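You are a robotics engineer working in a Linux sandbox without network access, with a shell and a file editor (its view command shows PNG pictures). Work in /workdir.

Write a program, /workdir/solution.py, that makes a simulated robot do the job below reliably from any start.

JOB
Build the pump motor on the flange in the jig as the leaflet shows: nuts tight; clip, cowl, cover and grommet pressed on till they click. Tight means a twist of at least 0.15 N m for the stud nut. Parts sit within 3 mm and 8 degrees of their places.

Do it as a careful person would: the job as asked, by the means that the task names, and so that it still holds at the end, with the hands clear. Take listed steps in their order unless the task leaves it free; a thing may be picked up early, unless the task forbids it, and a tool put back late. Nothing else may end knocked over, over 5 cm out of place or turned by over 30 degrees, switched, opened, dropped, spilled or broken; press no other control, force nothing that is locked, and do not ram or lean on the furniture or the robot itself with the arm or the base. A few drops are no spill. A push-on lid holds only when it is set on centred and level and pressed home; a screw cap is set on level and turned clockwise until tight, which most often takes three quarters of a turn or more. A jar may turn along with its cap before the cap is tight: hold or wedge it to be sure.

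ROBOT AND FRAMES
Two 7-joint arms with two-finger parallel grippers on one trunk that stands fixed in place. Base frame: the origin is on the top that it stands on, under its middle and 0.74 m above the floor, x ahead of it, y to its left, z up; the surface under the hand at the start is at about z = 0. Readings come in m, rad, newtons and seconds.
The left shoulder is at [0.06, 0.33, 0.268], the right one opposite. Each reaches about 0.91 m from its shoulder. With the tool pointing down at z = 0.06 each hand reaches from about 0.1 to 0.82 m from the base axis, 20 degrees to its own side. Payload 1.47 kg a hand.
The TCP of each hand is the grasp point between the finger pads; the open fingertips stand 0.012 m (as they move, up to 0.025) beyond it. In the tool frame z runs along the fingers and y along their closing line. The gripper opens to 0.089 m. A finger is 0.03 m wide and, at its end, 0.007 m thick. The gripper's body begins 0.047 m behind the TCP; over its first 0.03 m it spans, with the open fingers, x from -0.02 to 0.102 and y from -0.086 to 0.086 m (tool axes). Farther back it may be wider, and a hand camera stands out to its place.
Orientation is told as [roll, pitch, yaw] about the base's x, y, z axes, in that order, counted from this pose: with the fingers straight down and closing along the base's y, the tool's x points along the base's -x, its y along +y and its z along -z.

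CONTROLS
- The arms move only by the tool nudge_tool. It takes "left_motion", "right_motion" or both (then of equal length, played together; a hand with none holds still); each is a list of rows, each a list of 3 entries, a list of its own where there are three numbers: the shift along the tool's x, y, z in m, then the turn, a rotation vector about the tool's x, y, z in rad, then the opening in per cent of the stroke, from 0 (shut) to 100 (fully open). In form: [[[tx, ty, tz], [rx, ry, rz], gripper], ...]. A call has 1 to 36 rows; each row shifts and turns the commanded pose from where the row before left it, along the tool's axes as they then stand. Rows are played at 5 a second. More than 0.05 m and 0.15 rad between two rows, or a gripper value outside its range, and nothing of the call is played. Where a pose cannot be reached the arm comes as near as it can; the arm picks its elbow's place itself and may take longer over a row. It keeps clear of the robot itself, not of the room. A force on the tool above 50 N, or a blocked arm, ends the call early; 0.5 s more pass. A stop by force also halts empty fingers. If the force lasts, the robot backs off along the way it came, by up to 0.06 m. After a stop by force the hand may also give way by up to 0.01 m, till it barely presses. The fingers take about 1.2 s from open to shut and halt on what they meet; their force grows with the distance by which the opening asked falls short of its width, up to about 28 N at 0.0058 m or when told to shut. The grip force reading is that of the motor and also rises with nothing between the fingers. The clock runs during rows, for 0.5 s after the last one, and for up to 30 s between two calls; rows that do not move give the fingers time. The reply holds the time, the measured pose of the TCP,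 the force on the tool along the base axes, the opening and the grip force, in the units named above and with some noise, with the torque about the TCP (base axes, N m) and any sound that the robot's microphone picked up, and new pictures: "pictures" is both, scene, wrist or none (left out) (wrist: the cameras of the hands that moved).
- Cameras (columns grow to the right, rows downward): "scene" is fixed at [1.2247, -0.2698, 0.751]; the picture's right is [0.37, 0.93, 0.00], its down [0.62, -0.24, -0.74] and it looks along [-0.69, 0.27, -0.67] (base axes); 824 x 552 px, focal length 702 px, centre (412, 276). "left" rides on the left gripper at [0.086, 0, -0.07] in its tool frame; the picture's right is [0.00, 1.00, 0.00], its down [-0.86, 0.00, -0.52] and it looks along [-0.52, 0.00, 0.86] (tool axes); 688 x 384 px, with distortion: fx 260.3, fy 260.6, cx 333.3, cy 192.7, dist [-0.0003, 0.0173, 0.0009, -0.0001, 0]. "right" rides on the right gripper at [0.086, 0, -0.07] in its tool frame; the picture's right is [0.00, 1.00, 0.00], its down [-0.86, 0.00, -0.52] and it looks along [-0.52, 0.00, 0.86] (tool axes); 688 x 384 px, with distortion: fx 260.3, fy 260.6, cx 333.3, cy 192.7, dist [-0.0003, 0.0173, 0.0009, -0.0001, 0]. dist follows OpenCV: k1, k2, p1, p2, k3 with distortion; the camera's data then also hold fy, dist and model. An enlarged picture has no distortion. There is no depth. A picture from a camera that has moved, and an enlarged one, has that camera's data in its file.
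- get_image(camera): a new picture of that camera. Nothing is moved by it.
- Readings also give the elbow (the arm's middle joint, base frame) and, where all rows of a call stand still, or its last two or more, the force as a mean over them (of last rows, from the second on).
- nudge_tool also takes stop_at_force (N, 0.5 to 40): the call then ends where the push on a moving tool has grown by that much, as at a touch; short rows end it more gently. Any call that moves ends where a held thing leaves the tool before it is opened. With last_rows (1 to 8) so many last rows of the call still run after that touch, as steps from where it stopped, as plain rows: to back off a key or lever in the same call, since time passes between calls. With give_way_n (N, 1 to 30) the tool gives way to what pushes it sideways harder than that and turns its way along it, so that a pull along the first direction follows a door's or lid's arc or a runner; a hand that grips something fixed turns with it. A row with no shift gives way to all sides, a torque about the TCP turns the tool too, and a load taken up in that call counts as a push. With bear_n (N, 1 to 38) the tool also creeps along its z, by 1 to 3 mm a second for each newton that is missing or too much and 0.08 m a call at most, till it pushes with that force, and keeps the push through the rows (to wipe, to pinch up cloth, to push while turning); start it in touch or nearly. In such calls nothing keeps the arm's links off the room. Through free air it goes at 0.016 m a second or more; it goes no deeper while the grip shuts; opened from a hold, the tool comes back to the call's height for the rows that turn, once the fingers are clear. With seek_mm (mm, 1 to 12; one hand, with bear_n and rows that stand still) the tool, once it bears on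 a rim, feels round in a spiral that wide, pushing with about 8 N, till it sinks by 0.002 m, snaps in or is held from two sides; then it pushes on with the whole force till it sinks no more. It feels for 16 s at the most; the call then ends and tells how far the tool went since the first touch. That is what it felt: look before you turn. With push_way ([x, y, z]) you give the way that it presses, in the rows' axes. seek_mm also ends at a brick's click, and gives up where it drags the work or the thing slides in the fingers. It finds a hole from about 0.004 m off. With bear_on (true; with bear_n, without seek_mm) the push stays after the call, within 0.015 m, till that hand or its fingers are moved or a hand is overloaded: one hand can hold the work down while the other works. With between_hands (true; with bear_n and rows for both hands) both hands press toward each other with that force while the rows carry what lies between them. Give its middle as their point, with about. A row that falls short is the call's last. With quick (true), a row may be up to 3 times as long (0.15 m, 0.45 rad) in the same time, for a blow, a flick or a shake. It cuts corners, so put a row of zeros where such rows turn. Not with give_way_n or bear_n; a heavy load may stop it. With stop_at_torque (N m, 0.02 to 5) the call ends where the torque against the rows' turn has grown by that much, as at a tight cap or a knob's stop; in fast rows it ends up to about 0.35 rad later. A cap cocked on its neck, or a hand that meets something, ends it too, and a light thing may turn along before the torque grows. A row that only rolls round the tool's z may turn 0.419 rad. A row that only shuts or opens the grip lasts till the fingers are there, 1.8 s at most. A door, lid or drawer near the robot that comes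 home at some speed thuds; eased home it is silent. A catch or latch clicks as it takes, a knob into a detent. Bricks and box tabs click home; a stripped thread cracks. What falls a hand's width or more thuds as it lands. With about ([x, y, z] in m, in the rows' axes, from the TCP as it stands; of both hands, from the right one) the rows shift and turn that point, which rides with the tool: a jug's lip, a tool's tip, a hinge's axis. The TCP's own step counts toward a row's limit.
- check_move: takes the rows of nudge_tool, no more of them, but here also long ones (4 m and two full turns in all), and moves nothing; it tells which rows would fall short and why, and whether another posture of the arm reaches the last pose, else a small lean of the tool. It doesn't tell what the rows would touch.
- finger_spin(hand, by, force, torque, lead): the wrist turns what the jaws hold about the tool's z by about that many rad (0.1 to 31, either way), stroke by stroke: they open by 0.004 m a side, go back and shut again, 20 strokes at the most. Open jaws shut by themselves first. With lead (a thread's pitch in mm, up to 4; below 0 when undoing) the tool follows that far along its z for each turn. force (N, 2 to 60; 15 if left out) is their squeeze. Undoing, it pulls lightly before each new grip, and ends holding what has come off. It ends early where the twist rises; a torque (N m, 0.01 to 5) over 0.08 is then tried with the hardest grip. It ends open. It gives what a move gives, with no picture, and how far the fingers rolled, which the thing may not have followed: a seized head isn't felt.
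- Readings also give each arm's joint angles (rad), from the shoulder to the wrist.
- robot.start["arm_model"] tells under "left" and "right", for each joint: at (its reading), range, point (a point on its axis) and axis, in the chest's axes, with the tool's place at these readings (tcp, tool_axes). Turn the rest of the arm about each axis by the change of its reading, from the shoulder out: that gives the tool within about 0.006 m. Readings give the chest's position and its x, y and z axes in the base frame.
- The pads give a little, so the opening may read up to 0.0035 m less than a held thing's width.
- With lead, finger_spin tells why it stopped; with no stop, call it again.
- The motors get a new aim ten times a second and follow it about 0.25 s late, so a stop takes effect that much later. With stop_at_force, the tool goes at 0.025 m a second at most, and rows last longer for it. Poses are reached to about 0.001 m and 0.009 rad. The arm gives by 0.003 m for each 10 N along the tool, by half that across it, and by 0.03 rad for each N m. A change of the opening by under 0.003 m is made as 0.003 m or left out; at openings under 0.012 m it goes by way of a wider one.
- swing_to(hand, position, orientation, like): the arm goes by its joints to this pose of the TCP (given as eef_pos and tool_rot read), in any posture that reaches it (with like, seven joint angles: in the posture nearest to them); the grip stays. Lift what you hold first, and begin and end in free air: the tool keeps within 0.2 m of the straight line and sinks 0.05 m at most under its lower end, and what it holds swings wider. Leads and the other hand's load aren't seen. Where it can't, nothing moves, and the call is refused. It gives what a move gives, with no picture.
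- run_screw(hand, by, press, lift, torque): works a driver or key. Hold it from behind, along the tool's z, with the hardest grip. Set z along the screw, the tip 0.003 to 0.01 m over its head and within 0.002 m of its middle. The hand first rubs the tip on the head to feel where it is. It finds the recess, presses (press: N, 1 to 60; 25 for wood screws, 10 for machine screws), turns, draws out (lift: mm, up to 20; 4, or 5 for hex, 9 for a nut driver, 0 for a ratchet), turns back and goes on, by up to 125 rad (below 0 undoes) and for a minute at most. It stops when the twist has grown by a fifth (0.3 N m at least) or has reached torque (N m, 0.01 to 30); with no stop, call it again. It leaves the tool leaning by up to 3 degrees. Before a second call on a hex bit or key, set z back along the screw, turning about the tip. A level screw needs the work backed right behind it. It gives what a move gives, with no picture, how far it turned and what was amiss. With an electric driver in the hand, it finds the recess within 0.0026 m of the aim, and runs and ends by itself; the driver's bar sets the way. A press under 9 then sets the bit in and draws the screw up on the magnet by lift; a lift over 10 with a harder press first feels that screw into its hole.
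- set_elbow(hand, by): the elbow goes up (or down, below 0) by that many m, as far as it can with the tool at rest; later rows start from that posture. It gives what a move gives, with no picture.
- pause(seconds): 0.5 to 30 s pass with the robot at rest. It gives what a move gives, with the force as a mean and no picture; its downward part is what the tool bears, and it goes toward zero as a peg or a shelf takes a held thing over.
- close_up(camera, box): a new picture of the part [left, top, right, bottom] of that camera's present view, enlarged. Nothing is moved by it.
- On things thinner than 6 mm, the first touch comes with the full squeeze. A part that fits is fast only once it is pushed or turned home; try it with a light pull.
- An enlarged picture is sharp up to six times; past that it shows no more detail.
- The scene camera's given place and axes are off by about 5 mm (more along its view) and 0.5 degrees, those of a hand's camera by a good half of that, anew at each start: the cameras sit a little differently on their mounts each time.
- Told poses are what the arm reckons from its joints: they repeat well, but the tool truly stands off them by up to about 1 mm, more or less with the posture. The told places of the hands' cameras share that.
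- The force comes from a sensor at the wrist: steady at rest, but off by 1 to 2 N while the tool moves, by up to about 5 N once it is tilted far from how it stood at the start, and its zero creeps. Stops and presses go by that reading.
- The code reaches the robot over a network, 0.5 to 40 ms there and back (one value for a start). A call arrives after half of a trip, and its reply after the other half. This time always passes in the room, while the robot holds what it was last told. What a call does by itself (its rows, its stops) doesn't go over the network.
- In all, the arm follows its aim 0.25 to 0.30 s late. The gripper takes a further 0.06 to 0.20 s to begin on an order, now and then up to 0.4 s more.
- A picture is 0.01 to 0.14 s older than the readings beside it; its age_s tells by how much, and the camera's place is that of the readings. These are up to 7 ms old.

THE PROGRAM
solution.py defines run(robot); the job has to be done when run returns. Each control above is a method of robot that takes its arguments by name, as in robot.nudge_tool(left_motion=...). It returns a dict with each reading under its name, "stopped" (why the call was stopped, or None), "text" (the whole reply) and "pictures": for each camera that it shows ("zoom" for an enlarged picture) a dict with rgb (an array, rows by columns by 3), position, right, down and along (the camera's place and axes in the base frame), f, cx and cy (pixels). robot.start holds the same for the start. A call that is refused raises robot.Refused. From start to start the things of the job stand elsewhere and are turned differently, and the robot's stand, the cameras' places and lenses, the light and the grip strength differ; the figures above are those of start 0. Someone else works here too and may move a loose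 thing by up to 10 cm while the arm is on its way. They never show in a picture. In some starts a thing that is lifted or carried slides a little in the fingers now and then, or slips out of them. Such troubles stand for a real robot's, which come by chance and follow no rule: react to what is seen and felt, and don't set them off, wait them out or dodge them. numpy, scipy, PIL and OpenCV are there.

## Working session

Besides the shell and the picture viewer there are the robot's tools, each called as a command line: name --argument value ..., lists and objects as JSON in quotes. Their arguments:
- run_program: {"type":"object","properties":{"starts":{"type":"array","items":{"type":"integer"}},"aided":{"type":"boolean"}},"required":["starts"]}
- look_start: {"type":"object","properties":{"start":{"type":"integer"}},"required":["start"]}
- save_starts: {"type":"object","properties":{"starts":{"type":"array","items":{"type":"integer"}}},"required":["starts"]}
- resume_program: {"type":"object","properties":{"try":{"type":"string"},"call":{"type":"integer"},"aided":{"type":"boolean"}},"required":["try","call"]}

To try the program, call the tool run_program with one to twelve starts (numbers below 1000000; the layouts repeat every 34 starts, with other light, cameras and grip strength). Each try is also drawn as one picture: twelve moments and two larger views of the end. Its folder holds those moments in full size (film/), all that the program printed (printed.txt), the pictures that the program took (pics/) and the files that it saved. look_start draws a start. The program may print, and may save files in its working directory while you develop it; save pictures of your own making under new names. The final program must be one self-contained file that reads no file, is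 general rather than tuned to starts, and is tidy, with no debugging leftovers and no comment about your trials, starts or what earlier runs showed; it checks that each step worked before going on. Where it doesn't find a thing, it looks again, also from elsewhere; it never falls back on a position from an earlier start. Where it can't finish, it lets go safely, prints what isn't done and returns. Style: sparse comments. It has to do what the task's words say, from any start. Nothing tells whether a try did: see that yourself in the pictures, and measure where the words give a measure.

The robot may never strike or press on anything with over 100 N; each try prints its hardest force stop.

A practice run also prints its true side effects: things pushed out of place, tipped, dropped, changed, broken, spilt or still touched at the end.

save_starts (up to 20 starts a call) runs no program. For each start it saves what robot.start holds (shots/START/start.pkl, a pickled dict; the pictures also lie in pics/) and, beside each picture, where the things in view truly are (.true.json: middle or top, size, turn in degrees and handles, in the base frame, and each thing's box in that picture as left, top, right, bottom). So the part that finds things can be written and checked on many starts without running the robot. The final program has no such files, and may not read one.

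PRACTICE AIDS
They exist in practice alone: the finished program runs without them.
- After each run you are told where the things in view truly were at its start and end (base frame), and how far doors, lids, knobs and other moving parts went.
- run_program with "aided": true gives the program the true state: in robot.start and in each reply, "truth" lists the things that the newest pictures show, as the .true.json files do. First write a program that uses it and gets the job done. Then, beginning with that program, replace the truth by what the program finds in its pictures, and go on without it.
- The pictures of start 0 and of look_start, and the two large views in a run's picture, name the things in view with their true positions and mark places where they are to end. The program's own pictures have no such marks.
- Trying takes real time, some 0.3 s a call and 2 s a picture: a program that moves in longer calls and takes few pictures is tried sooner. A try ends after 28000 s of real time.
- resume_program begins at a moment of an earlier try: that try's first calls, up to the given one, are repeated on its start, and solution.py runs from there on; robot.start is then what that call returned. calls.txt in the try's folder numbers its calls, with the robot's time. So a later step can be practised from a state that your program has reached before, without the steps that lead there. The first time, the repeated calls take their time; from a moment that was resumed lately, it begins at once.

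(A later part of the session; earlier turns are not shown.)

run_program --starts '[12,5,7,14,1,2,6,9]'

```text
start 12: the program ran to its end; ended at 1317 s after 728 calls; force stops 0; side effects: none; picture: runs/031_start12/film.png
truly, at the start (base frame, m): motor bearing middle [0.752, -0.113, 0.004], turned -180.0 degrees; motor stator middle [0.837, 0.015, 0.03], turned -8.0 degrees; motor rotor middle [0.6, -0.136, 0.066], turned -121.0 degrees; motor bearing middle [0.435, 0.187, 0.004], turned -97.0 degrees; bearing spacer middle [0.725, -0.2, 0.004], turned 166.0 degrees; rear shield middle [0.267, -0.123, 0.01], turned -4.0 degrees; dust seal middle [0.647, 0.015, 0.004], turned -14.0 degrees; motor fan middle [0.467, 0.099, 0.006], turned 120.0 degrees; motor capacitor middle [0.619, -0.063, 0.019], turned 11.0 degrees; connector block middle [0.5, -0.125, 0.018], turned 172.0 degrees; stud nut middle [0.504, -0.065, 0.007], turned 116.0 degrees; stud nut middle [0.398, -0.208, 0.007], turned 79.0 degrees; stud nut middle [0.519, -0.001, 0.007], turned 101.0 degrees; fan clip middle [0.029, -0.234, 0.006], turned -100.0 degrees; motor cowl middle [0.25, 0.01, 0.023], turned 1.0 degrees; box cover middle [0.321, 0.141, 0.013], turned -10.0 degrees
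truly, at the end (base frame, m): motor bearing middle [0.399, -0.05, 0.1], turned 151.0 degrees; motor stator middle [0.4, -0.031, 0.072], turned -180.0 degrees; motor rotor middle [0.4, -0.05, 0.078], turned -74.0 degrees; motor bearing middle [0.399, -0.051, 0.046], turned -97.0 degrees; bearing spacer middle [0.4, -0.05, 0.108], turned -120.0 degrees; rear shield middle [0.4, -0.063, 0.106], turned -179.0 degrees; dust seal middle [0.399, -0.05, 0.12], turned 27.0 degrees; motor fan middle [0.4, -0.05, 0.13], turned 135.0 degrees; motor capacitor middle [0.619, -0.063, 0.019], turned 11.0 degrees; connector block middle [0.5, -0.125, 0.018], turned 172.0 degrees; stud nut middle [0.353, -0.051, 0.115], turned 146.0 degrees; stud nut middle [0.399, -0.097, 0.115], turned -4.0 degrees; stud nut middle [0.445, -0.051, 0.115], turned 36.0 degrees; fan clip middle [0.029, -0.234, 0.006], turned -100.0 degrees; motor cowl middle [0.25, 0.01, 0.023], turned 1.0 degrees; box cover middle [0.321, 0.141, 0.013], turned -10.0 degrees
e 7.3 []
[303 538s]   pressed shield 96.91 -> 96.81 of 96 force 9.7 []
[494 2063s]   felt seal 122.15
[494 2063s] TROUBLE the seal is not home
[502 2078s] examine seal [398.65 -50.07 130.36] score 0.36 [398.53 -50.24 126.08] lean 0.97 bottom 121.91
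[511 2109s]   pressed seal 122.25 -> 116.05 of 116 force 16.9 []
[545 2175s]   pressed fan 124.63 -> 124.43 of 124 force 7.5 []
[547 2186s] TROUBLE no hand can get at the clip
[555 2210s] examine clip [  37.11 -241.48    6.89] score 0.74 [  28.53 -233.88    5.21] lean 0.17 bottom -0.82
[567 2225s] TROUBLE the left arm cannot swing there
[571 2229s] TROUBLE the left hand met something on its way
[584 2244s] examine clip [  28.54 -234.78    8.  ] score 0.55 [  29.49 -234.33    6.16] lean 0.46 bottom 0.09
[590 2255s] TROUBLE the left hand met something on its way
[600 2270s] examine clip [  29.66 -233.19    7.26] score 0.55 [  29.36 -234.62    6.21] lean 0.22 bottom 0.17
[600 2272s] shift clip left tilt 44.69 18 3
[605 2280s] TROUBLE the left hand met something on its way
[617 2298s] examine clip [  30.91 -233.34    7.93] score 0.54 [  29.25 -234.76    5.82] lean 0.51 bottom -0.25
[617 2300s] shift clip left tilt 37.5 18 6.0
[621 2307s] TROUBLE the left hand met something on its way
[630 2324s] examine clip [  28.22 -236.23    3.6 ] score 0.48 [  29.31 -234.51    6.17] lean 0.83 bottom 0.04
[630 2326s] shift clip left tilt 15.0 18 6.0
[639 2333s] TROUBLE the left arm cannot swing there
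[639 2336s] TROUBLE no hand can get at the clip
[651 2356s] examine clip [  29.58 -234.72    8.34] score 0.39 [  29.19 -234.41    6.34] lean 0.63 bottom 0.24
[661 2369s] TROUBLE the left arm cannot swing there
[666 2374s] TROUBLE the left hand met something on its way
[677 2390s] examine clip [  28.02 -234.21    7.68] score 0.57 [  29.37 -234.7     5.93] lean 0.45 bottom -0.14
[684 2397s] TROUBLE the left arm cannot swing there
[690 2407s] TROUBLE the left hand met something on its way
[701 2422s] examine clip [  28.96 -234.67    8.  ] score 0.53 [  29.21 -234.5     6.23] lean 1.35 bottom 0.02
[701 2424s] shift clip left tilt 44.69 18 3
[706 2432s] TROUBLE the left hand met something on its way
[718 2449s] examine clip [  28.95 -231.03    6.85] score 0.5 [  29.25 -234.66    6.11] lean 0.47 bottom 0.04
[718 2451s] shift clip left tilt 37.5 18 6.0
[725 2464s] TROUBLE the left hand met something on its way
Stopped: the left hand met something on its way. Not done: clip, cowl, connector, capacitor, cover, grommet.
[728 2469s] END 1316.9

start 5: the program ran to its end; ended at 1411 s after 823 calls; force stops 1, the hardest at 50 N; side effects: none; picture: runs/031_start5/film.png
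truly, at the start (base frame, m): motor bearing middle [0.54, 0.167, 0.004], turned 164.0 degrees; motor stator middle [0.831, -0.289, 0.03], turned 56.0 degrees; motor rotor middle [0.4, 0.071, 0.066], turned 9.0 degrees; motor bearing middle [0.616, -0.025, 0.004], turned 148.0 degrees; bearing spacer middle [0.693, -0.007, 0.004], turned 40.0 degrees; rear shield middle [0.349, -0.043, 0.01], turned 44.0 degrees; dust seal middle [0.785, -0.133, 0.004], turned 152.0 degrees; motor fan middle [0.144, -0.061, 0.006], turned -4.0 degrees; motor capacitor middle [0.8, 0.046, 0.019], turned 17.0 degrees; connector block middle [0.628, 0.078, 0.018], turned 144.0 degrees; stud nut middle [0.225, -0.062, 0.007], turned -8.0 degrees; stud nut middle [0.35, 0.161, 0.007], turned -3.0 degrees; stud nut middle [0.704, 0.087, 0.007], turned -15.0 degrees; fan clip middle [0.523, 0.09, 0.006], turned -6.0 degrees; motor cowl middle [0.552, -0.172, 0.023], turned -58.0 degrees; box cover middle [0.44, 0.237, 0.013], turned 65.0 degrees
truly, at the end (base frame, m): motor bearing middle [0.5, -0.05, 0.1], turned 104.0 degrees; motor stator middle [0.5, -0.031, 0.072], turned 180.0 degrees; motor rotor middle [0.5, -0.05, 0.078], turned -19.0 degrees; motor bearing middle [0.5, -0.05, 0.046], turned 133.0 degrees; bearing spacer middle [0.5, -0.051, 0.108], turned 39.0 degrees; rear shield middle [0.5, -0.063, 0.106], turned 180.0 degrees; motor capacitor middle [0.51, 0.005, 0.082], turned -101.0 degrees; connector block middle [0.488, 0.004, 0.081], turned 180.0 degrees; stud nut middle [0.5, -0.096, 0.115], turned -30.0 degrees; stud nut middle [0.546, -0.05, 0.115], turned -13.0 degrees; stud nut middle [0.454, -0.05, 0.115], turned -8.0 degrees; fan clip middle [0.5, -0.05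, 0.143], turned 8.0 degrees; motor cowl middle [0.5, -0.05, 0.131], turned -28.0 degrees; box cover middle [0.5, 0.005, 0.099], turned 0.0 degrees; cable grommet middle [0.5, 0.005, 0.114], turned -36.0 degrees; pump motor leaflet middle [0.481, -0.341, 0.133], turned -176.0 degrees
[68 103s] survey []
[102 147s]   pressed bearing 45.92 -> 42.42 of 42 force 35.1 []
[104 155s] shift stator right tilt 44.69 45 16
[116 177s] TROUBLE the stator has shifted in the fingers
[117 181s] set down stator [240.   123.17  48.26] lean 0.0 
[143 258s] examine stator [222.65 116.8   29.79] score 0.51 [224.97 113.85  30.08] lean 0.48 bottom -0.33
[195 389s]   pressed stator 42.32 -> 41.62 of 42 force 10.5 []
[213 414s] TROUBLE the rotor slipped out of the right hand
[221 429s] examine rotor [413.65  79.63  18.  ] score 0.48 [409.73  56.38  65.9 ] lean 0.27 bottom -0.12
[252 483s]   pressed rotor 11.7 -> 11.7 of 12 force 8.7 []
[285 542s]   pressed bearing 96.45 -> 96.35 of 96 force 9.5 []
[318 597s]   pressed spacer 104.54 -> 104.34 of 104 force 8.4 []
[361 699s]   pressed shield 103.07 -> 97.07 of 96 force 37.9 []
[542 1999s]   felt seal 140.95
[542 1999s] TROUBLE the seal is not home
[550 2014s] examine seal [499.73 -50.52 129.96] score 0.55 [500.3  -49.35 144.35] lean 2.51 bottom 139.92
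[565 2060s]   pressed seal 141.05 -> 116.55 of 116 force 31.0 []
[604 2147s]   pressed fan 124.56 -> 124.46 of 124 force 8.4 []
[644 2229s]   pressed clip 138.61 -> 136.91 of 136.7 force 23.4 ['snap']
[682 2315s]   pressed cowl 109.67 -> 107.77 of 108 force 27.5 ['snap']
[715 2376s]   pressed connector 61.87 -> 61.87 of 62.2 force 8.8 []
[752 2471s]   pressed capacitor 64.25 -> 64.05 of 63.3 force 8.6 []
[787 2544s]   pressed cover 87.88 -> 86.38 of 86 force 30.9 ['snap']
[820 2606s]   pressed grommet 107.69 -> 106.39 of 106 force 18.1 ['snap']
The pump motor is built.
[823 2615s] END 1411.4

start 7: the program ran to its end; ended at 1358 s after 785 calls; force stops 0; side effects: none; picture: runs/031_start7/film.png
truly, at the start (base frame, m): motor bearing middle [0.564, -0.097, 0.004], turned -50.0 degrees; motor stator middle [0.266, 0.114, 0.03], turned 147.0 degrees; motor rotor middle [0.33, 0.002, 0.066], turned 148.0 degrees; motor bearing middle [0.383, -0.21, 0.004], turned -131.0 degrees; bearing spacer middle [0.397, -0.11, 0.004], turned -79.0 degrees; rear shield middle [0.712, 0.169, 0.01], turned 29.0 degrees; dust seal middle [0.116, -0.022, 0.004], turned -141.0 degrees; motor fan middle [0.722, -0.054, 0.006], turned -158.0 degrees; motor capacitor middle [0.285, -0.12, 0.019], turned -18.0 degrees; connector block middle [0.408, -0.017, 0.018], turned 117.0 degrees; stud nut middle [0.37, -0.063, 0.007], turned -165.0 degrees; stud nut middle [0.587, 0.081, 0.007], turned 82.0 degrees; stud nut middle [0.611, 0.135, 0.007], turned -120.0 degrees; fan clip middle [0.617, -0.143, 0.006], turned -176.0 degrees; motor cowl middle [0.847, 0.274, 0.023], turned -176.0 degrees; box cover middle [0.852, -0.072, 0.013], turned 130.0 degrees
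truly, at the end (base frame, m): motor bearing middle [0.5, 0.05, 0.046], turned -20.0 degrees; motor stator middle [0.5, 0.031, 0.072], turned 0.0 degrees; motor rotor middle [0.5, 0.05, 0.078], turned 148.0 degrees; motor bearing middle [0.5, 0.051, 0.1], turned -86.0 degrees; bearing spacer middle [0.5, 0.05, 0.108], turned -49.0 degrees; rear shield middle [0.5, 0.063, 0.106], turned 1.0 degrees; motor fan middle [0.5, 0.051, 0.13], turned -98.0 degrees; motor capacitor middle [0.49, -0.004, 0.082], turned -1.0 degrees; connector block middle [0.511, -0.004, 0.081], turned -180.0 degrees; stud nut middle [0.5, 0.096, 0.115], turned 157.0 degrees; stud nut middle [0.546, 0.05, 0.115], turned 143.0 degrees; stud nut middle [0.453, 0.051, 0.115], turned -134.0 degrees; fan clip middle [0.5, 0.05, 0.143], turned -178.0 degrees; motor cowl middle [0.5, 0.051, 0.131], turned -177.0 degrees; box cover middle [0.5, -0.004, 0.099], turned 179.0 degrees; cable grommet middle [0.5, -0.004, 0.114], turned -57.0 degrees
[64 97s] survey []
[98 140s]   pressed bearing 45.72 -> 42.72 of 42 force 28.4 []
[107 156s] TROUBLE the stator is not where it was
[118 215s] examine stator [266.49  53.56  31.86] score 0.54 [257.52  37.6   30.08] lean 0.27 bottom -0.17
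[150 305s]   pressed stator 42.3 -> 41.4 of 42 force 10.1 []
[183 359s]   pressed rotor 12.32 -> 12.22 of 12 force 7.1 []
[217 416s]   pressed bearing 95.99 -> 95.89 of 96 force 10.5 []
[250 473s]   pressed spacer 104.25 -> 103.95 of 104 force 9.3 []
[267 496s] TROUBLE the shield slipped out of the left hand
[278 535s] examine shield [726.83 153.27  10.37] score 0.56 [712.2 165.6  10. ] lean 0.14 bottom -0.07
[315 621s]   pressed shield 101.29 -> 95.79 of 96 force 32.8 []
[497 1985s]   felt seal 141.14
[497 1985s] TROUBLE the seal is not home
[505 1999s] examine seal [499.88  50.86 130.17] score 0.64 [499.45  49.96 144.66] lean 177.36 bottom 140.2
[520 2045s]   pressed seal 140.94 -> 116.34 of 116 force 28.4 []
[554 2116s]   pressed fan 124.31 -> 124.11 of 124 force 8.8 []
[588 2182s]   pressed clip 138.47 -> 136.87 of 136.7 force 23.9 ['snap']
[621 2252s]   pressed cowl 109.71 -> 108.11 of 108 force 16.6 ['snap']
[656 2315s]   pressed connector 61.86 -> 61.76 of 62.2 force 10.5 []
[689 2375s]   pressed capacitor 63.64 -> 63.44 of 63.3 force 10.2 []
[691 2384s] shift cover right tilt 44.69 51.2 5
[706 2405s] set down cover [ 525.24 -180.8    29.33] lean 0.0 
[749 2495s]   pressed cover 87.49 -> 86.09 of 86 force 17.5 ['snap']
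[782 2558s]   pressed grommet 107.63 -> 106.03 of 106 force 16.8 ['snap']
The pump motor is built.
[785 2568s] END 1357.6

start 14: the program ran to its end; ended at 1569 s after 960 calls; force stops 0; side effects: none; picture: runs/031_start14/film.png
truly, at the start (base frame, m): motor bearing middle [0.51, -0.317, 0.004], turned -14.0 degrees; motor stator middle [0.337, 0.117, 0.03], turned -29.0 degrees; motor rotor middle [0.083, 0.023, 0.066], turned 53.0 degrees; motor bearing middle [0.341, 0.298, 0.004], turned 173.0 degrees; bearing spacer middle [0.259, -0.116, 0.004], turned 93.0 degrees; rear shield middle [0.586, -0.202, 0.01], turned 19.0 degrees; dust seal middle [0.144, 0.016, 0.004], turned 68.0 degrees; motor fan middle [0.763, -0.097, 0.006], turned -48.0 degrees; motor capacitor middle [0.462, 0.028, 0.019], turned 111.0 degrees; connector block middle [0.45, -0.042, 0.018], turned -154.0 degrees; stud nut middle [0.088, -0.165, 0.007], turned -127.0 degrees; stud nut middle [0.288, 0.0, 0.007], turned 98.0 degrees; stud nut middle [0.239, -0.052, 0.007], turned 102.0 degrees; fan clip middle [0.318, -0.178, 0.006], turned 32.0 degrees; motor cowl middle [0.369, -0.413, 0.023], turned -165.0 degrees; box cover middle [0.608, -0.412, 0.013], turned 19.0 degrees
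truly, at the end (base frame, m): motor bearing middle [0.388, -0.106, 0.046], turned 15.0 degrees; motor stator middle [0.375, -0.119, 0.072], turned -45.0 degrees; motor bearing middle [0.388, -0.106, 0.1], turned 85.0 degrees; bearing spacer middle [0.389, -0.106, 0.108], turned 125.0 degrees; rear shield middle [0.397, -0.097, 0.106], turned -45.0 degrees; motor fan middle [0.388, -0.106, 0.13], turned 28.0 degrees; motor capacitor middle [0.343, -0.139, 0.082], turned 57.0 degrees; connector block middle [0.358, -0.153, 0.081], turned 135.0 degrees; stud nut middle [0.421, -0.073, 0.115], turned -149.0 degrees; stud nut middle [0.421, -0.139, 0.115], turned 134.0 degrees; stud nut middle [0.356, -0.073, 0.115], turned 60.0 degrees; fan clip middle [0.388, -0.106, 0.143], turned 62.0 degrees; motor cowl middle [0.388, -0.106, 0.131], turned -75.0 degrees; box cover middle [0.35, -0.144, 0.099], turned 135.0 degrees; cable grommet middle [0.35, -0.144, 0.114], turned 162.0 degrees; pump motor leaflet middle [0.604, 0.144, 0.133], turned -45.0 degrees
 8.08] score 0.0 [-109.09 -604.97  -66.5 ] lean 22.98 bottom -129.13
[181 313s] examine rotor [ -87.2  -372.16  -22.85] score 0.0 [ -53.83 -318.32  -43.42] lean 23.5 bottom -105.86
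[192 333s] examine rotor [81.72 33.42 18.  ] score 0.43 [83.22 22.85 66.43] lean 0.18 bottom 0.41
[192 337s] shift rotor left tilt 30.0 32.4 59
[197 349s] TROUBLE the rotor is not where it was
[206 362s] examine rotor [ 135.34 -568.08  -15.63] score 0.0 [ 167.24 -546.9   -32.12] lean 50.04 bottom -78.19
[212 371s] examine rotor [ 123.31 -467.17   33.96] score 0.02 [  72.83 -467.94   19.91] lean 88.49 bottom 3.29
[221 390s] examine rotor [ 327.84 -140.29   18.  ] score 0.0 [ 338.49 -148.42   -2.37] lean 91.04 bottom -18.55
[230 408s] examine rotor [1012.73 -115.95   26.41] score 0.06 [ 975.76 -101.85   98.28] lean 97.38 bottom 81.13
[242 429s] examine rotor [76.51 17.51 18.  ] score 0.29 [82.5  23.24 66.55] lean 0.56 bottom 0.51
[242 433s] shift rotor right tilt 45.0 32.4 59
[256 454s] set down rotor [211.56 148.87  65.83] lean 0.0 
[296 519s]   pressed rotor 11.45 -> 11.45 of 12 force 8.6 []
[306 534s] TROUBLE the bearing is not where it was
[317 553s] examine bearing [405.11 320.54   2.77] score 0.46 [403.66 318.74   3.95] lean 0.66 bottom -0.2
[327 568s] TROUBLE the bearing is not where it was
[342 589s] examine bearing [400.96 322.11   4.91] score 0.45 [402.2  319.98   4.39] lean 0.46 bottom 0.29
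[393 669s]   pressed bearing 139.83 -> 95.83 of 96 force 35.6 []
[427 727s]   pressed spacer 104.1 -> 103.9 of 104 force 9.0 []
[464 804s]   pressed shield 96.2 -> 96.0 of 96 force 8.9 []
[652 2208s]   felt seal 139.84
[652 2208s] TROUBLE the seal is not home
[660 2223s] examine seal [ 387.56 -106.07  130.57] score 0.42 [ 387.39 -105.89  143.18] lean 174.34 bottom 138.22
[675 2273s]   pressed seal 139.94 -> 115.54 of 116 force 25.1 []
[718 2368s]   pressed fan 123.94 -> 123.64 of 124 force 7.4 []
[758 2460s]   pressed clip 137.5 -> 135.8 of 136.7 force 28.5 ['snap']
[792 2532s]   pressed cowl 108.19 -> 106.39 of 108 force 28.6 ['snap']
[808 2559s] TROUBLE the connector cannot be put in as it is held
[808 2559s] set down connector [250.03  -0.29  48.7 ] lean 0.0 
[846 2620s]   pressed connector 61.74 -> 61.64 of 62.2 force 7.6 []
[880 2682s]   pressed capacitor 63.28 -> 62.88 of 63.3 force 8.1 []
[918 2764s]   pressed cover 87.01 -> 85.51 of 86 force 22.3 ['snap']
[957 2848s]   pressed grommet 107.45 -> 106.05 of 106 force 25.1 ['snap']
The pump motor is built.
[960 2857s] END 1569.2

start 1: the program ran to its end; ended at 2702 s after 1753 calls; force stops 0; side effects: none; picture: runs/031_start1/film.png
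truly, at the start (base frame, m): motor bearing middle [0.352, -0.157, 0.004], turned 134.0 degrees; motor stator middle [0.826, 0.033, 0.03], turned -100.0 degrees; motor rotor middle [0.738, -0.249, 0.066], turned -11.0 degrees; motor bearing middle [0.666, -0.106, 0.004], turned 95.0 degrees; bearing spacer middle [0.553, -0.189, 0.004], turned 33.0 degrees; rear shield middle [0.182, -0.079, 0.01], turned 95.0 degrees; dust seal middle [0.69, -0.158, 0.004], turned -40.0 degrees; motor fan middle [0.453, 0.077, 0.006], turned -44.0 degrees; motor capacitor middle [0.545, -0.051, 0.019], turned -48.0 degrees; connector block middle [0.516, 0.193, 0.018], turned -48.0 degrees; stud nut middle [0.146, 0.083, 0.007], turned -47.0 degrees; stud nut middle [0.427, -0.196, 0.007], turned -25.0 degrees; stud nut middle [0.477, -0.158, 0.007], turned 137.0 degrees; fan clip middle [0.564, -0.123, 0.006], turned 141.0 degrees; motor cowl middle [0.444, 0.187, 0.023], turned 105.0 degrees; box cover middle [0.303, 0.253, 0.013], turned 33.0 degrees
truly, at the end (base frame, m): motor bearing middle [0.4, -0.05, 0.046], turned 179.0 degrees; motor stator middle [0.4, -0.031, 0.072], turned -180.0 degrees; motor rotor middle [0.4, -0.05, 0.078], turned 4.0 degrees; motor bearing middle [0.481, -0.077, 0.01], turned -164.0 degrees; bearing spacer middle [0.553, -0.189, 0.004], turned 33.0 degrees; rear shield middle [0.182, -0.079, 0.01], turned 95.0 degrees; dust seal middle [0.69, -0.158, 0.004], turned -40.0 degrees; motor fan middle [0.325, 0.125, 0.006], turned -44.0 degrees; motor capacitor middle [0.545, -0.051, 0.019], turned -48.0 degrees; connector block middle [0.516, 0.193, 0.018], turned -48.0 degrees; stud nut middle [0.146, 0.083, 0.007], turned -47.0 degrees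; stud nut middle [0.427, -0.196, 0.007], turned -25.0 degrees; stud nut middle [0.477, -0.158, 0.007], turned 137.0 degrees; fan clip middle [0.564, -0.123, 0.006], turned 141.0 degrees; motor cowl middle [0.444, 0.187, 0.023], turned 105.0 degrees; box cover middle [0.303, 0.253, 0.013], turned 33.0 degrees
78.59   5.09] score 0.13 [469.92 -70.48  22.95] lean 112.61 bottom 9.42
[1482 2714s] examine bearing [128.67 400.7    3.42] score 0.0 [128.86 409.42 -26.19] lean 59.92 bottom -39.44
[1494 2732s] examine bearing [334.74  14.66  40.56] score 0.09 [333.06  10.24  16.32] lean 91.38 bottom 3.23
[1502 2744s] examine bearing [321.99 109.32  12.53] score 0.1 [312.8  126.52  11.82] lean 2.52 bottom 7.25
[1511 2760s] examine bearing [469.96 -76.56   8.42] score 0.14 [469.98 -48.88  13.62] lean 80.65 bottom 0.15
[1520 2774s] examine bearing [454.27  21.11  20.36] score 0.13 [445.37  17.82  28.4 ] lean 95.14 bottom 15.09
[1533 2795s] examine bearing [201.66   4.81  16.01] score 0.04 [195.18   7.46   7.2 ] lean 16.2 bottom -0.26
[1590 2879s] examine bearing [334.11   8.84  12.02] score 0.23 [329.63   9.62  12.84] lean 92.17 bottom -0.3
[1599 2891s] examine bearing [307.   107.25  16.59] score 0.01 [316.73 123.96   3.29] lean 8.56 bottom -2.59
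[1609 2906s] examine bearing [343.32 118.32  14.07] score 0.15 [334.67 110.19  12.19] lean 85.97 bottom -1.06
[1618 2921s] examine bearing [453.52   4.84  42.01] score 0.13 [448.11 -17.54  51.86] lean 112.53 bottom 38.32
[1628 2935s] examine bearing [335.48 102.77  10.69] score 0.19 [334.64 115.54   6.49] lean 153.41 bottom -2.86
[1636 2946s] examine bearing [ 519.08 -138.87   12.88] score 0.07 [ 520.83 -145.35    3.04] lean 4.49 bottom -1.96
[1647 2962s] examine bearing [ 354.24 -113.31   40.87] score 0.16 [367.71 -96.55  44.84] lean 78.08 bottom 31.3
[1656 2975s] examine bearing [347.72  14.12  42.56] score 0.11 [354.05   8.73  54.22] lean 68.72 bottom 40.65
[1664 2984s] examine bearing [  96.2  -127.42   12.29] score 0.14 [  97.42 -109.55   15.59] lean 90.28 bottom 2.57
[1673 2995s] examine bearing [469.96 -76.56   8.42] score 0.1 [469.07 -51.56  18.62] lean 110.92 bottom 5.05
[1681 3005s] examine bearing [454.27  21.11  20.36] score 0.16 [461.64  18.92  11.21] lean 86.11 bottom -2.03
[1692 3020s] examine bearing [195.51 -46.73  21.4 ] score 0.08 [196.17 -62.34  28.16] lean 90.08 bottom 15.16
[1746 3097s] examine bearing [334.01  14.98  16.17] score 0.25 [349.01  18.88  16.78] lean 84.59 bottom 3.46
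[1746 3097s] shift bearing left tilt 39.59 26 4.0
[1750 3103s] TROUBLE the bearing is not where it was
Stopped: the bearing is not where it was. Not done: upper bearing, spacer, shield, first nut, second nut, tightening of the first nut, third nut, seal, fan, clip, cowl, connector, capacitor, cover, grommet.
[1753 3106s] END 2701.7

start 2: the program ran to its end; ended at 1258 s after 736 calls; force stops 0; side effects: none; picture: runs/031_start2/film.png
truly, at the start (base frame, m): motor bearing middle [0.402, 0.093, 0.004], turned 90.0 degrees; motor stator middle [0.539, -0.085, 0.03], turned -94.0 degrees; motor rotor middle [0.208, -0.041, 0.066], turned 169.0 degrees; motor bearing middle [0.456, -0.043, 0.004], turned -76.0 degrees; bearing spacer middle [0.27, -0.146, 0.004], turned 95.0 degrees; rear shield middle [0.49, -0.309, 0.01], turned 162.0 degrees; dust seal middle [0.382, -0.057, 0.004], turned -114.0 degrees; motor fan middle [0.152, -0.154, 0.006], turned -88.0 degrees; motor capacitor middle [0.518, 0.073, 0.019], turned -15.0 degrees; connector block middle [0.499, 0.248, 0.018], turned -144.0 degrees; stud nut middle [0.302, 0.165, 0.007], turned -118.0 degrees; stud nut middle [0.235, -0.102, 0.007], turned 10.0 degrees; stud nut middle [0.316, -0.27, 0.007], turned 138.0 degrees; fan clip middle [0.215, -0.202, 0.006], turned 82.0 degrees; motor cowl middle [0.577, -0.441, 0.023], turned -136.0 degrees; box cover middle [0.378, -0.325, 0.013], turned -107.0 degrees
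truly, at the end (base frame, m): motor bearing middle [0.399, -0.149, 0.1], turned 107.0 degrees; motor stator middle [0.381, -0.15, 0.072], turned -90.0 degrees; motor bearing middle [0.4, -0.149, 0.046], turned -121.0 degrees; bearing spacer middle [0.399, -0.149, 0.108], turned 96.0 degrees; rear shield middle [0.412, -0.149, 0.106], turned -89.0 degrees; dust seal middle [0.399, -0.149, 0.12], turned -113.0 degrees; motor fan middle [0.4, -0.149, 0.13], turned -56.0 degrees; motor capacitor middle [0.344, -0.14, 0.082], turned -59.0 degrees; connector block middle [0.345, -0.162, 0.081], turned -90.0 degrees; stud nut middle [0.445, -0.149, 0.115], turned -148.0 degrees; stud nut middle [0.399, -0.103, 0.115], turned -24.0 degrees; stud nut middle [0.399, -0.195, 0.115], turned 152.0 degrees; motor cowl middle [0.4, -0.149, 0.131], turned -121.0 degrees; box cover middle [0.345, -0.15, 0.099], turned -90.0 degrees; cable grommet middle [0.345, -0.15, 0.114], turned 178.0 degrees; pump motor leaflet middle [0.726, -0.172, 0.133], turned -91.0 degrees
[69 103s] survey []
[102 149s]   pressed bearing 44.02 -> 41.72 of 42 force 16.0 []
[132 212s]   pressed stator 41.36 -> 42.16 of 42 force 10.4 []
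[166 269s]   pressed rotor 11.52 -> 11.42 of 12 force 8.9 []
[219 354s]   pressed bearing 139.32 -> 95.62 of 96 force 30.5 []
[252 408s]   pressed spacer 103.72 -> 103.72 of 104 force 8.3 []
[260 421s] TROUBLE the shield is not where it was
[271 464s] examine shield [ 558.33 -362.86   11.33] score 0.43 [ 557.17 -366.51    8.67] lean 0.82 bottom -1.4
[300 536s]   pressed shield 95.76 -> 95.66 of 96 force 8.1 []
[490 1843s]   pressed seal 137.15 -> 114.25 of 116 force 20.9 []
[524 1918s]   pressed fan 122.72 -> 122.52 of 124 force 8.1 []
[560 1988s]   pressed clip 136.48 -> 135.08 of 136.7 force 16.5 ['snap']
[593 2061s]   pressed cowl 108.43 -> 106.83 of 108 force 23.1 ['snap']
[626 2128s]   pressed connector 60.17 -> 60.17 of 62.2 force 9.3 []
[660 2196s]   pressed capacitor 62.5 -> 62.0 of 63.3 force 8.3 []
[698 2283s]   pressed cover 86.42 -> 85.02 of 86 force 23.6 ['snap']
[733 2353s]   pressed grommet 106.66 -> 104.96 of 106 force 27.0 ['snap']
The pump motor is built.
[736 2365s] END 1258.5

start 6: the program ran to its end; ended at 1377 s after 803 calls; force stops 1, the hardest at 50 N; side effects: none; picture: runs/031_start6/film.png
truly, at the start (base frame, m): motor bearing middle [0.127, 0.018, 0.004], turned -93.0 degrees; motor stator middle [0.268, 0.042, 0.03], turned -114.0 degrees; motor rotor middle [0.05, 0.156, 0.066], turned 108.0 degrees; motor bearing middle [0.525, -0.041, 0.004], turned -172.0 degrees; bearing spacer middle [0.577, 0.17, 0.004], turned -41.0 degrees; rear shield middle [0.445, 0.156, 0.011], turned 142.0 degrees; dust seal middle [0.547, -0.086, 0.004], turned 145.0 degrees; motor fan middle [0.444, -0.219, 0.006], turned -99.0 degrees; motor capacitor middle [0.292, -0.068, 0.019], turned -160.0 degrees; connector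 block middle [0.408, 0.059, 0.018], turned 65.0 degrees; stud nut middle [0.669, 0.044, 0.007], turned -63.0 degrees; stud nut middle [0.307, 0.169, 0.007], turned 147.0 degrees; stud nut middle [0.658, -0.109, 0.007], turned -26.0 degrees; fan clip middle [0.856, 0.259, 0.006], turned -16.0 degrees; motor cowl middle [0.868, -0.03, 0.023], turned 172.0 degrees; box cover middle [0.676, 0.181, 0.013], turned 122.0 degrees
truly, at the end (base frame, m): motor stator middle [0.5, 0.03, 0.072], turned 0.0 degrees; motor bearing middle [0.5, 0.05, 0.046], turned -128.0 degrees; bearing spacer middle [0.501, 0.05, 0.108], turned -101.0 degrees; rear shield middle [0.5, 0.062, 0.106], turned 0.0 degrees; dust seal middle [0.501, 0.049, 0.12], turned 146.0 degrees; motor fan middle [0.5, 0.05, 0.13], turned -84.0 degrees; connector block middle [0.513, -0.005, 0.081], turned -179.0 degrees; stud nut middle [0.546, 0.049, 0.115], turned -84.0 degrees; stud nut middle [0.454, 0.05, 0.115], turned 67.0 degrees; stud nut middle [0.5, 0.096, 0.115], turned -11.0 degrees; fan clip middle [0.501, 0.05, 0.143], turned -15.0 degrees; motor cowl middle [0.5, 0.049, 0.131], turned -173.0 degrees; box cover middle [0.501, -0.005, 0.099], turned -180.0 degrees; cable grommet middle [0.501, -0.005, 0.114], turned -148.0 degrees; pump motor leaflet middle [0.562, 0.379, 0.133], turned 0.0 degrees
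[70 97s] survey []
[108 147s]   pressed bearing 45.67 -> 42.87 of 42 force 26.5 []
[140 221s]   pressed stator 42.63 -> 41.33 of 42 force 8.9 []
[175 285s]   pressed rotor 12.37 -> 12.37 of 12 force 8.7 []
[229 375s]   pressed bearing 139.99 -> 96.39 of 96 force 26.7 []
[262 435s]   pressed spacer 104.09 -> 103.89 of 104 force 8.7 []
[300 516s]   pressed shield 96.54 -> 96.44 of 96 force 9.2 []
[488 2013s]   felt seal 138.73
[488 2013s] TROUBLE the seal is not home
[496 2028s] examine seal [499.48  50.64 130.68] score 0.47 [499.31  50.21 141.94] lean 6.03 bottom 136.91
[514 2094s]   pressed seal 138.83 -> 116.23 of 116 force 25.9 []
[553 2184s]   pressed fan 124.7 -> 124.6 of 124 force 9.0 []
[597 2281s]   pressed clip 138.18 -> 136.48 of 136.7 force 22.2 ['snap']
[599 2291s] shift cowl right tilt 44.69 60 20
[615 2313s] set down cowl [ 521.8  -149.     43.27] lean 0.0 
[654 2397s]   pressed cowl 108.88 -> 107.48 of 108 force 24.4 ['snap']
[688 2469s]   pressed connector 61.63 -> 61.43 of 62.2 force 9.1 []
[721 2538s]   pressed capacitor 63.35 -> 63.15 of 63.3 force 7.6 []
[763 2709s]   pressed cover 86.23 -> 86.13 of 86 force 8.2 ['snap']
[800 2782s]   pressed grommet 106.89 -> 106.79 of 106 force 8.2 ['snap']
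The pump motor is built.
[803 2790s] END 1377.3

start 9: the program ran to its end; ended at 1520 s after 927 calls; force stops 0; side effects: none; picture: runs/031_start9/film.png
truly, at the start (base frame, m): motor bearing middle [0.361, 0.095, 0.004], turned -37.0 degrees; motor stator middle [0.2, 0.212, 0.03], turned 9.0 degrees; motor rotor middle [0.352, -0.127, 0.066], turned 173.0 degrees; motor bearing middle [0.591, -0.02, 0.004], turned 102.0 degrees; bearing spacer middle [0.292, 0.18, 0.004], turned -82.0 degrees; rear shield middle [0.661, 0.151, 0.01], turned -168.0 degrees; dust seal middle [0.457, -0.066, 0.004], turned -67.0 degrees; motor fan middle [0.891, 0.098, 0.006], turned 38.0 degrees; motor capacitor middle [0.367, -0.063, 0.019], turned -20.0 degrees; connector block middle [0.232, -0.04, 0.018], turned 161.0 degrees; stud nut middle [0.464, -0.218, 0.007], turned -174.0 degrees; stud nut middle [0.397, -0.203, 0.007], turned 102.0 degrees; stud nut middle [0.45, 0.166, 0.007], turned 162.0 degrees; fan clip middle [0.464, -0.17, 0.006], turned -134.0 degrees; motor cowl middle [0.692, 0.021, 0.023], turned -134.0 degrees; box cover middle [0.751, -0.149, 0.013], turned -1.0 degrees
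truly, at the end (base frame, m): motor bearing middle [0.5, 0.051, 0.046], turned -7.0 degrees; motor stator middle [0.499, 0.031, 0.072], turned 0.0 degrees; motor rotor middle [0.5, 0.05, 0.078], turned 159.0 degrees; motor bearing middle [0.5, 0.05, 0.1], turned 102.0 degrees; rear shield middle [0.5, 0.063, 0.106], turned 0.0 degrees; dust seal middle [0.5, 0.05, 0.12], turned -54.0 degrees; motor fan middle [0.5, 0.051, 0.13], turned 9.0 degrees; motor capacitor middle [0.49, -0.005, 0.082], turned -28.0 degrees; stud nut middle [0.453, 0.051, 0.115], turned 124.0 degrees; stud nut middle [0.499, 0.097, 0.115], turned 112.0 degrees; stud nut middle [0.545, 0.051, 0.115], turned -165.0 degrees; fan clip middle [0.5, 0.05, 0.143], turned -118.0 degrees; motor cowl middle [0.5, 0.05, 0.131], turned -88.0 degrees; box cover middle [0.499, -0.004, 0.099], turned -1.0 degrees; cable grommet middle [0.499, -0.004, 0.114], turned -131.0 degrees; pump motor leaflet middle [0.501, 0.362, 0.133], turned -3.0 degrees
11.7 -> 11.6 of 12 force 7.5 []
[238 440s] shift bearing right tilt 1.94 26 4.0
[243 449s] TROUBLE the bearing is not where it was
[253 464s] examine bearing [370.9  -57.46  15.56] score 0.09 [368.75 -60.66  11.3 ] lean 69.93 bottom -2.28
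[264 482s] examine bearing [451.34  44.3   42.95] score 0.05 [431.66  52.15  28.17] lean 110.55 bottom 14.6
[274 500s] examine bearing [496.81  57.55  97.06] score 0.21 [498.11  49.83  92.24] lean 166.19 bottom 85.26
[283 517s] examine bearing [430.24 107.55  41.4 ] score 0.22 [452.57 105.12  48.28] lean 66.28 bottom 34.78
[294 538s] examine bearing [439.63   0.79  39.63] score 0.2 [448.67   1.38  48.63] lean 85.23 bottom 35.34
[300 552s] examine bearing [377.36 135.32   8.51] score 0.22 [364.4  135.87  11.94] lean 73.39 bottom -1.65
[308 567s] examine bearing [810.36 115.35  13.5 ] score 0.21 [796.26 105.31  58.79] lean 95.85 bottom 45.45
[315 580s] examine bearing [345.4  165.75   9.44] score 0.04 [347.99 166.93   4.65] lean 1.65 bottom 0.28
[323 596s] examine bearing [801.44 110.53   4.61] score 0.0 [817.44 101.9    0.46] lean 88.36 bottom -12.65
[330 610s] examine bearing [426.64   0.39  34.57] score 0.18 [425.99  17.88  25.88] lean 103.61 bottom 12.3
[339 628s] examine bearing [429.25  92.19  37.48] score 0.12 [424.88  92.15  41.11] lean 95.81 bottom 27.77
[349 642s] examine bearing [598.65 -78.16   6.  ] score 0.44 [583.97 -73.84   4.37] lean 1.43 bottom 0.05
[379 700s]   pressed bearing 95.74 -> 95.74 of 96 force 9.5 []
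[413 761s]   pressed spacer 103.96 -> 103.66 of 104 force 8.8 []
[460 893s]   pressed shield 102.76 -> 94.26 of 96 force 39.1 []
[633 2191s]   felt seal 141.13
[633 2191s] TROUBLE the seal is not home
[641 2204s] examine seal [500.42  49.36 130.58] score 0.55 [500.19  49.84 144.66] lean 179.56 bottom 140.58
[655 2247s]   pressed seal 141.03 -> 116.33 of 116 force 23.0 []
[657 2263s] shift fan left tilt 44.69 48.5 1.8
[671 2279s] set down fan [646.69 178.74  27.81] lean 0.0 
[713 2366s]   pressed fan 124.58 -> 124.38 of 124 force 10.3 []
[747 2433s]   pressed clip 138.34 -> 136.84 of 136.7 force 23.2 ['snap']
[780 2500s]   pressed cowl 109.12 -> 107.82 of 108 force 16.2 ['snap']
[814 2570s]   pressed connector 62.19 -> 62.19 of 62.2 force 7.9 []
[847 2627s]   pressed capacitor 63.45 -> 63.15 of 63.3 force 8.4 []
[886 2714s]   pressed cover 87.49 -> 85.79 of 86 force 22.4 ['snap']
[924 2799s]   pressed grommet 107.71 -> 106.11 of 106 force 31.1 ['snap']
The pump motor is built.
[927 2809s] END 1520.0
```

```bash
cd /workdir; awk 'NR%6==1' /tmp/mon.log | head -12; for r in 5 6; do grep -n "50 N\|force on the tool rose\|above" runs/031_start$r/log.txt | cut -c1-330 | head -3; done; grep -v "examine\|^\[.*pressed" runs/031_start1/printed.txt | cut -c1-150 | head -40
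```

```text
853:[738 2424s]      r t 1312.2 p [510.5   5.7 128.1] err [0.53 0.68 2.8 ] a [-0.2  0.2  0.4] F [-0.1 -0.3  0.9] w 20.5/28N T [ 0.   -0.01  0.02] q [0.04 2.46] stopped in row 10 (right hand): the force on the tool passed its limit at 50 N (the readings are from after the stop); the commanded pose is now the measured one
592:[508 2069s]      r t 1018.1 p [498.2  49.9 149.6] err [ 3.88  2.98 17.26] a [ 0.6 -0.9 -0.1] F [-1.1  0.4  2. ] w 12.5/0N T [-0.08  0.    0.05] q [ 0.04 -2.42] stopped in row 1 (right hand): the force on the tool passed its limit at 50 N (the readings are from after the stop); the commanded pose is now the measured one
[71 98s] survey []
[123 172s] TROUBLE the stator has shifted in the fingers
[125 177s] TROUBLE the stator slipped out of the left hand
[209 384s] TROUBLE the bearing is not where it was
[235 421s] TROUBLE the bearing slipped out of the right hand
[344 612s] shift fan right tilt 0.0 48.5 1.8
[358 630s] set down fan [324.56 124.64  23.84] lean 0.0 
[365 643s] TROUBLE no hand can get at the bearing
[381 676s] TROUBLE no hand can get at the bearing
[446 801s] shift bearing right tilt 13.82 26 4.0
[450 806s] TROUBLE the bearing is not where it was
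[459 833s] TROUBLE no hand can get at the bearing
[753 1419s] TROUBLE no hand can get at the bearing
[760 1465s] TROUBLE no hand can get at the bearing
[989 1851s] shift bearing left tilt 14.21 26 4.0
[992 1856s] TROUBLE the bearing is not where it was
[1119 2070s] shift bearing left tilt 11.9 26 4.0
[1122 2075s] TROUBLE the bearing is not where it was
[1157 2150s] TROUBLE no hand can get at the bearing
[1409 2589s] TROUBLE no hand can get at the bearing
[1746 3097s] shift bearing left tilt 39.59 26 4.0
[1750 3103s] TROUBLE the bearing is not where it was
Stopped: the bearing is not where it was. Not done: upper bearing, spacer, shield, first nut, second nut, tightening of the first nut, third nut, seal
[1753 3106s] END 2701.7awk: fatal: cannot open file `/tmp/mon.log' for reading: No such file or directory
```

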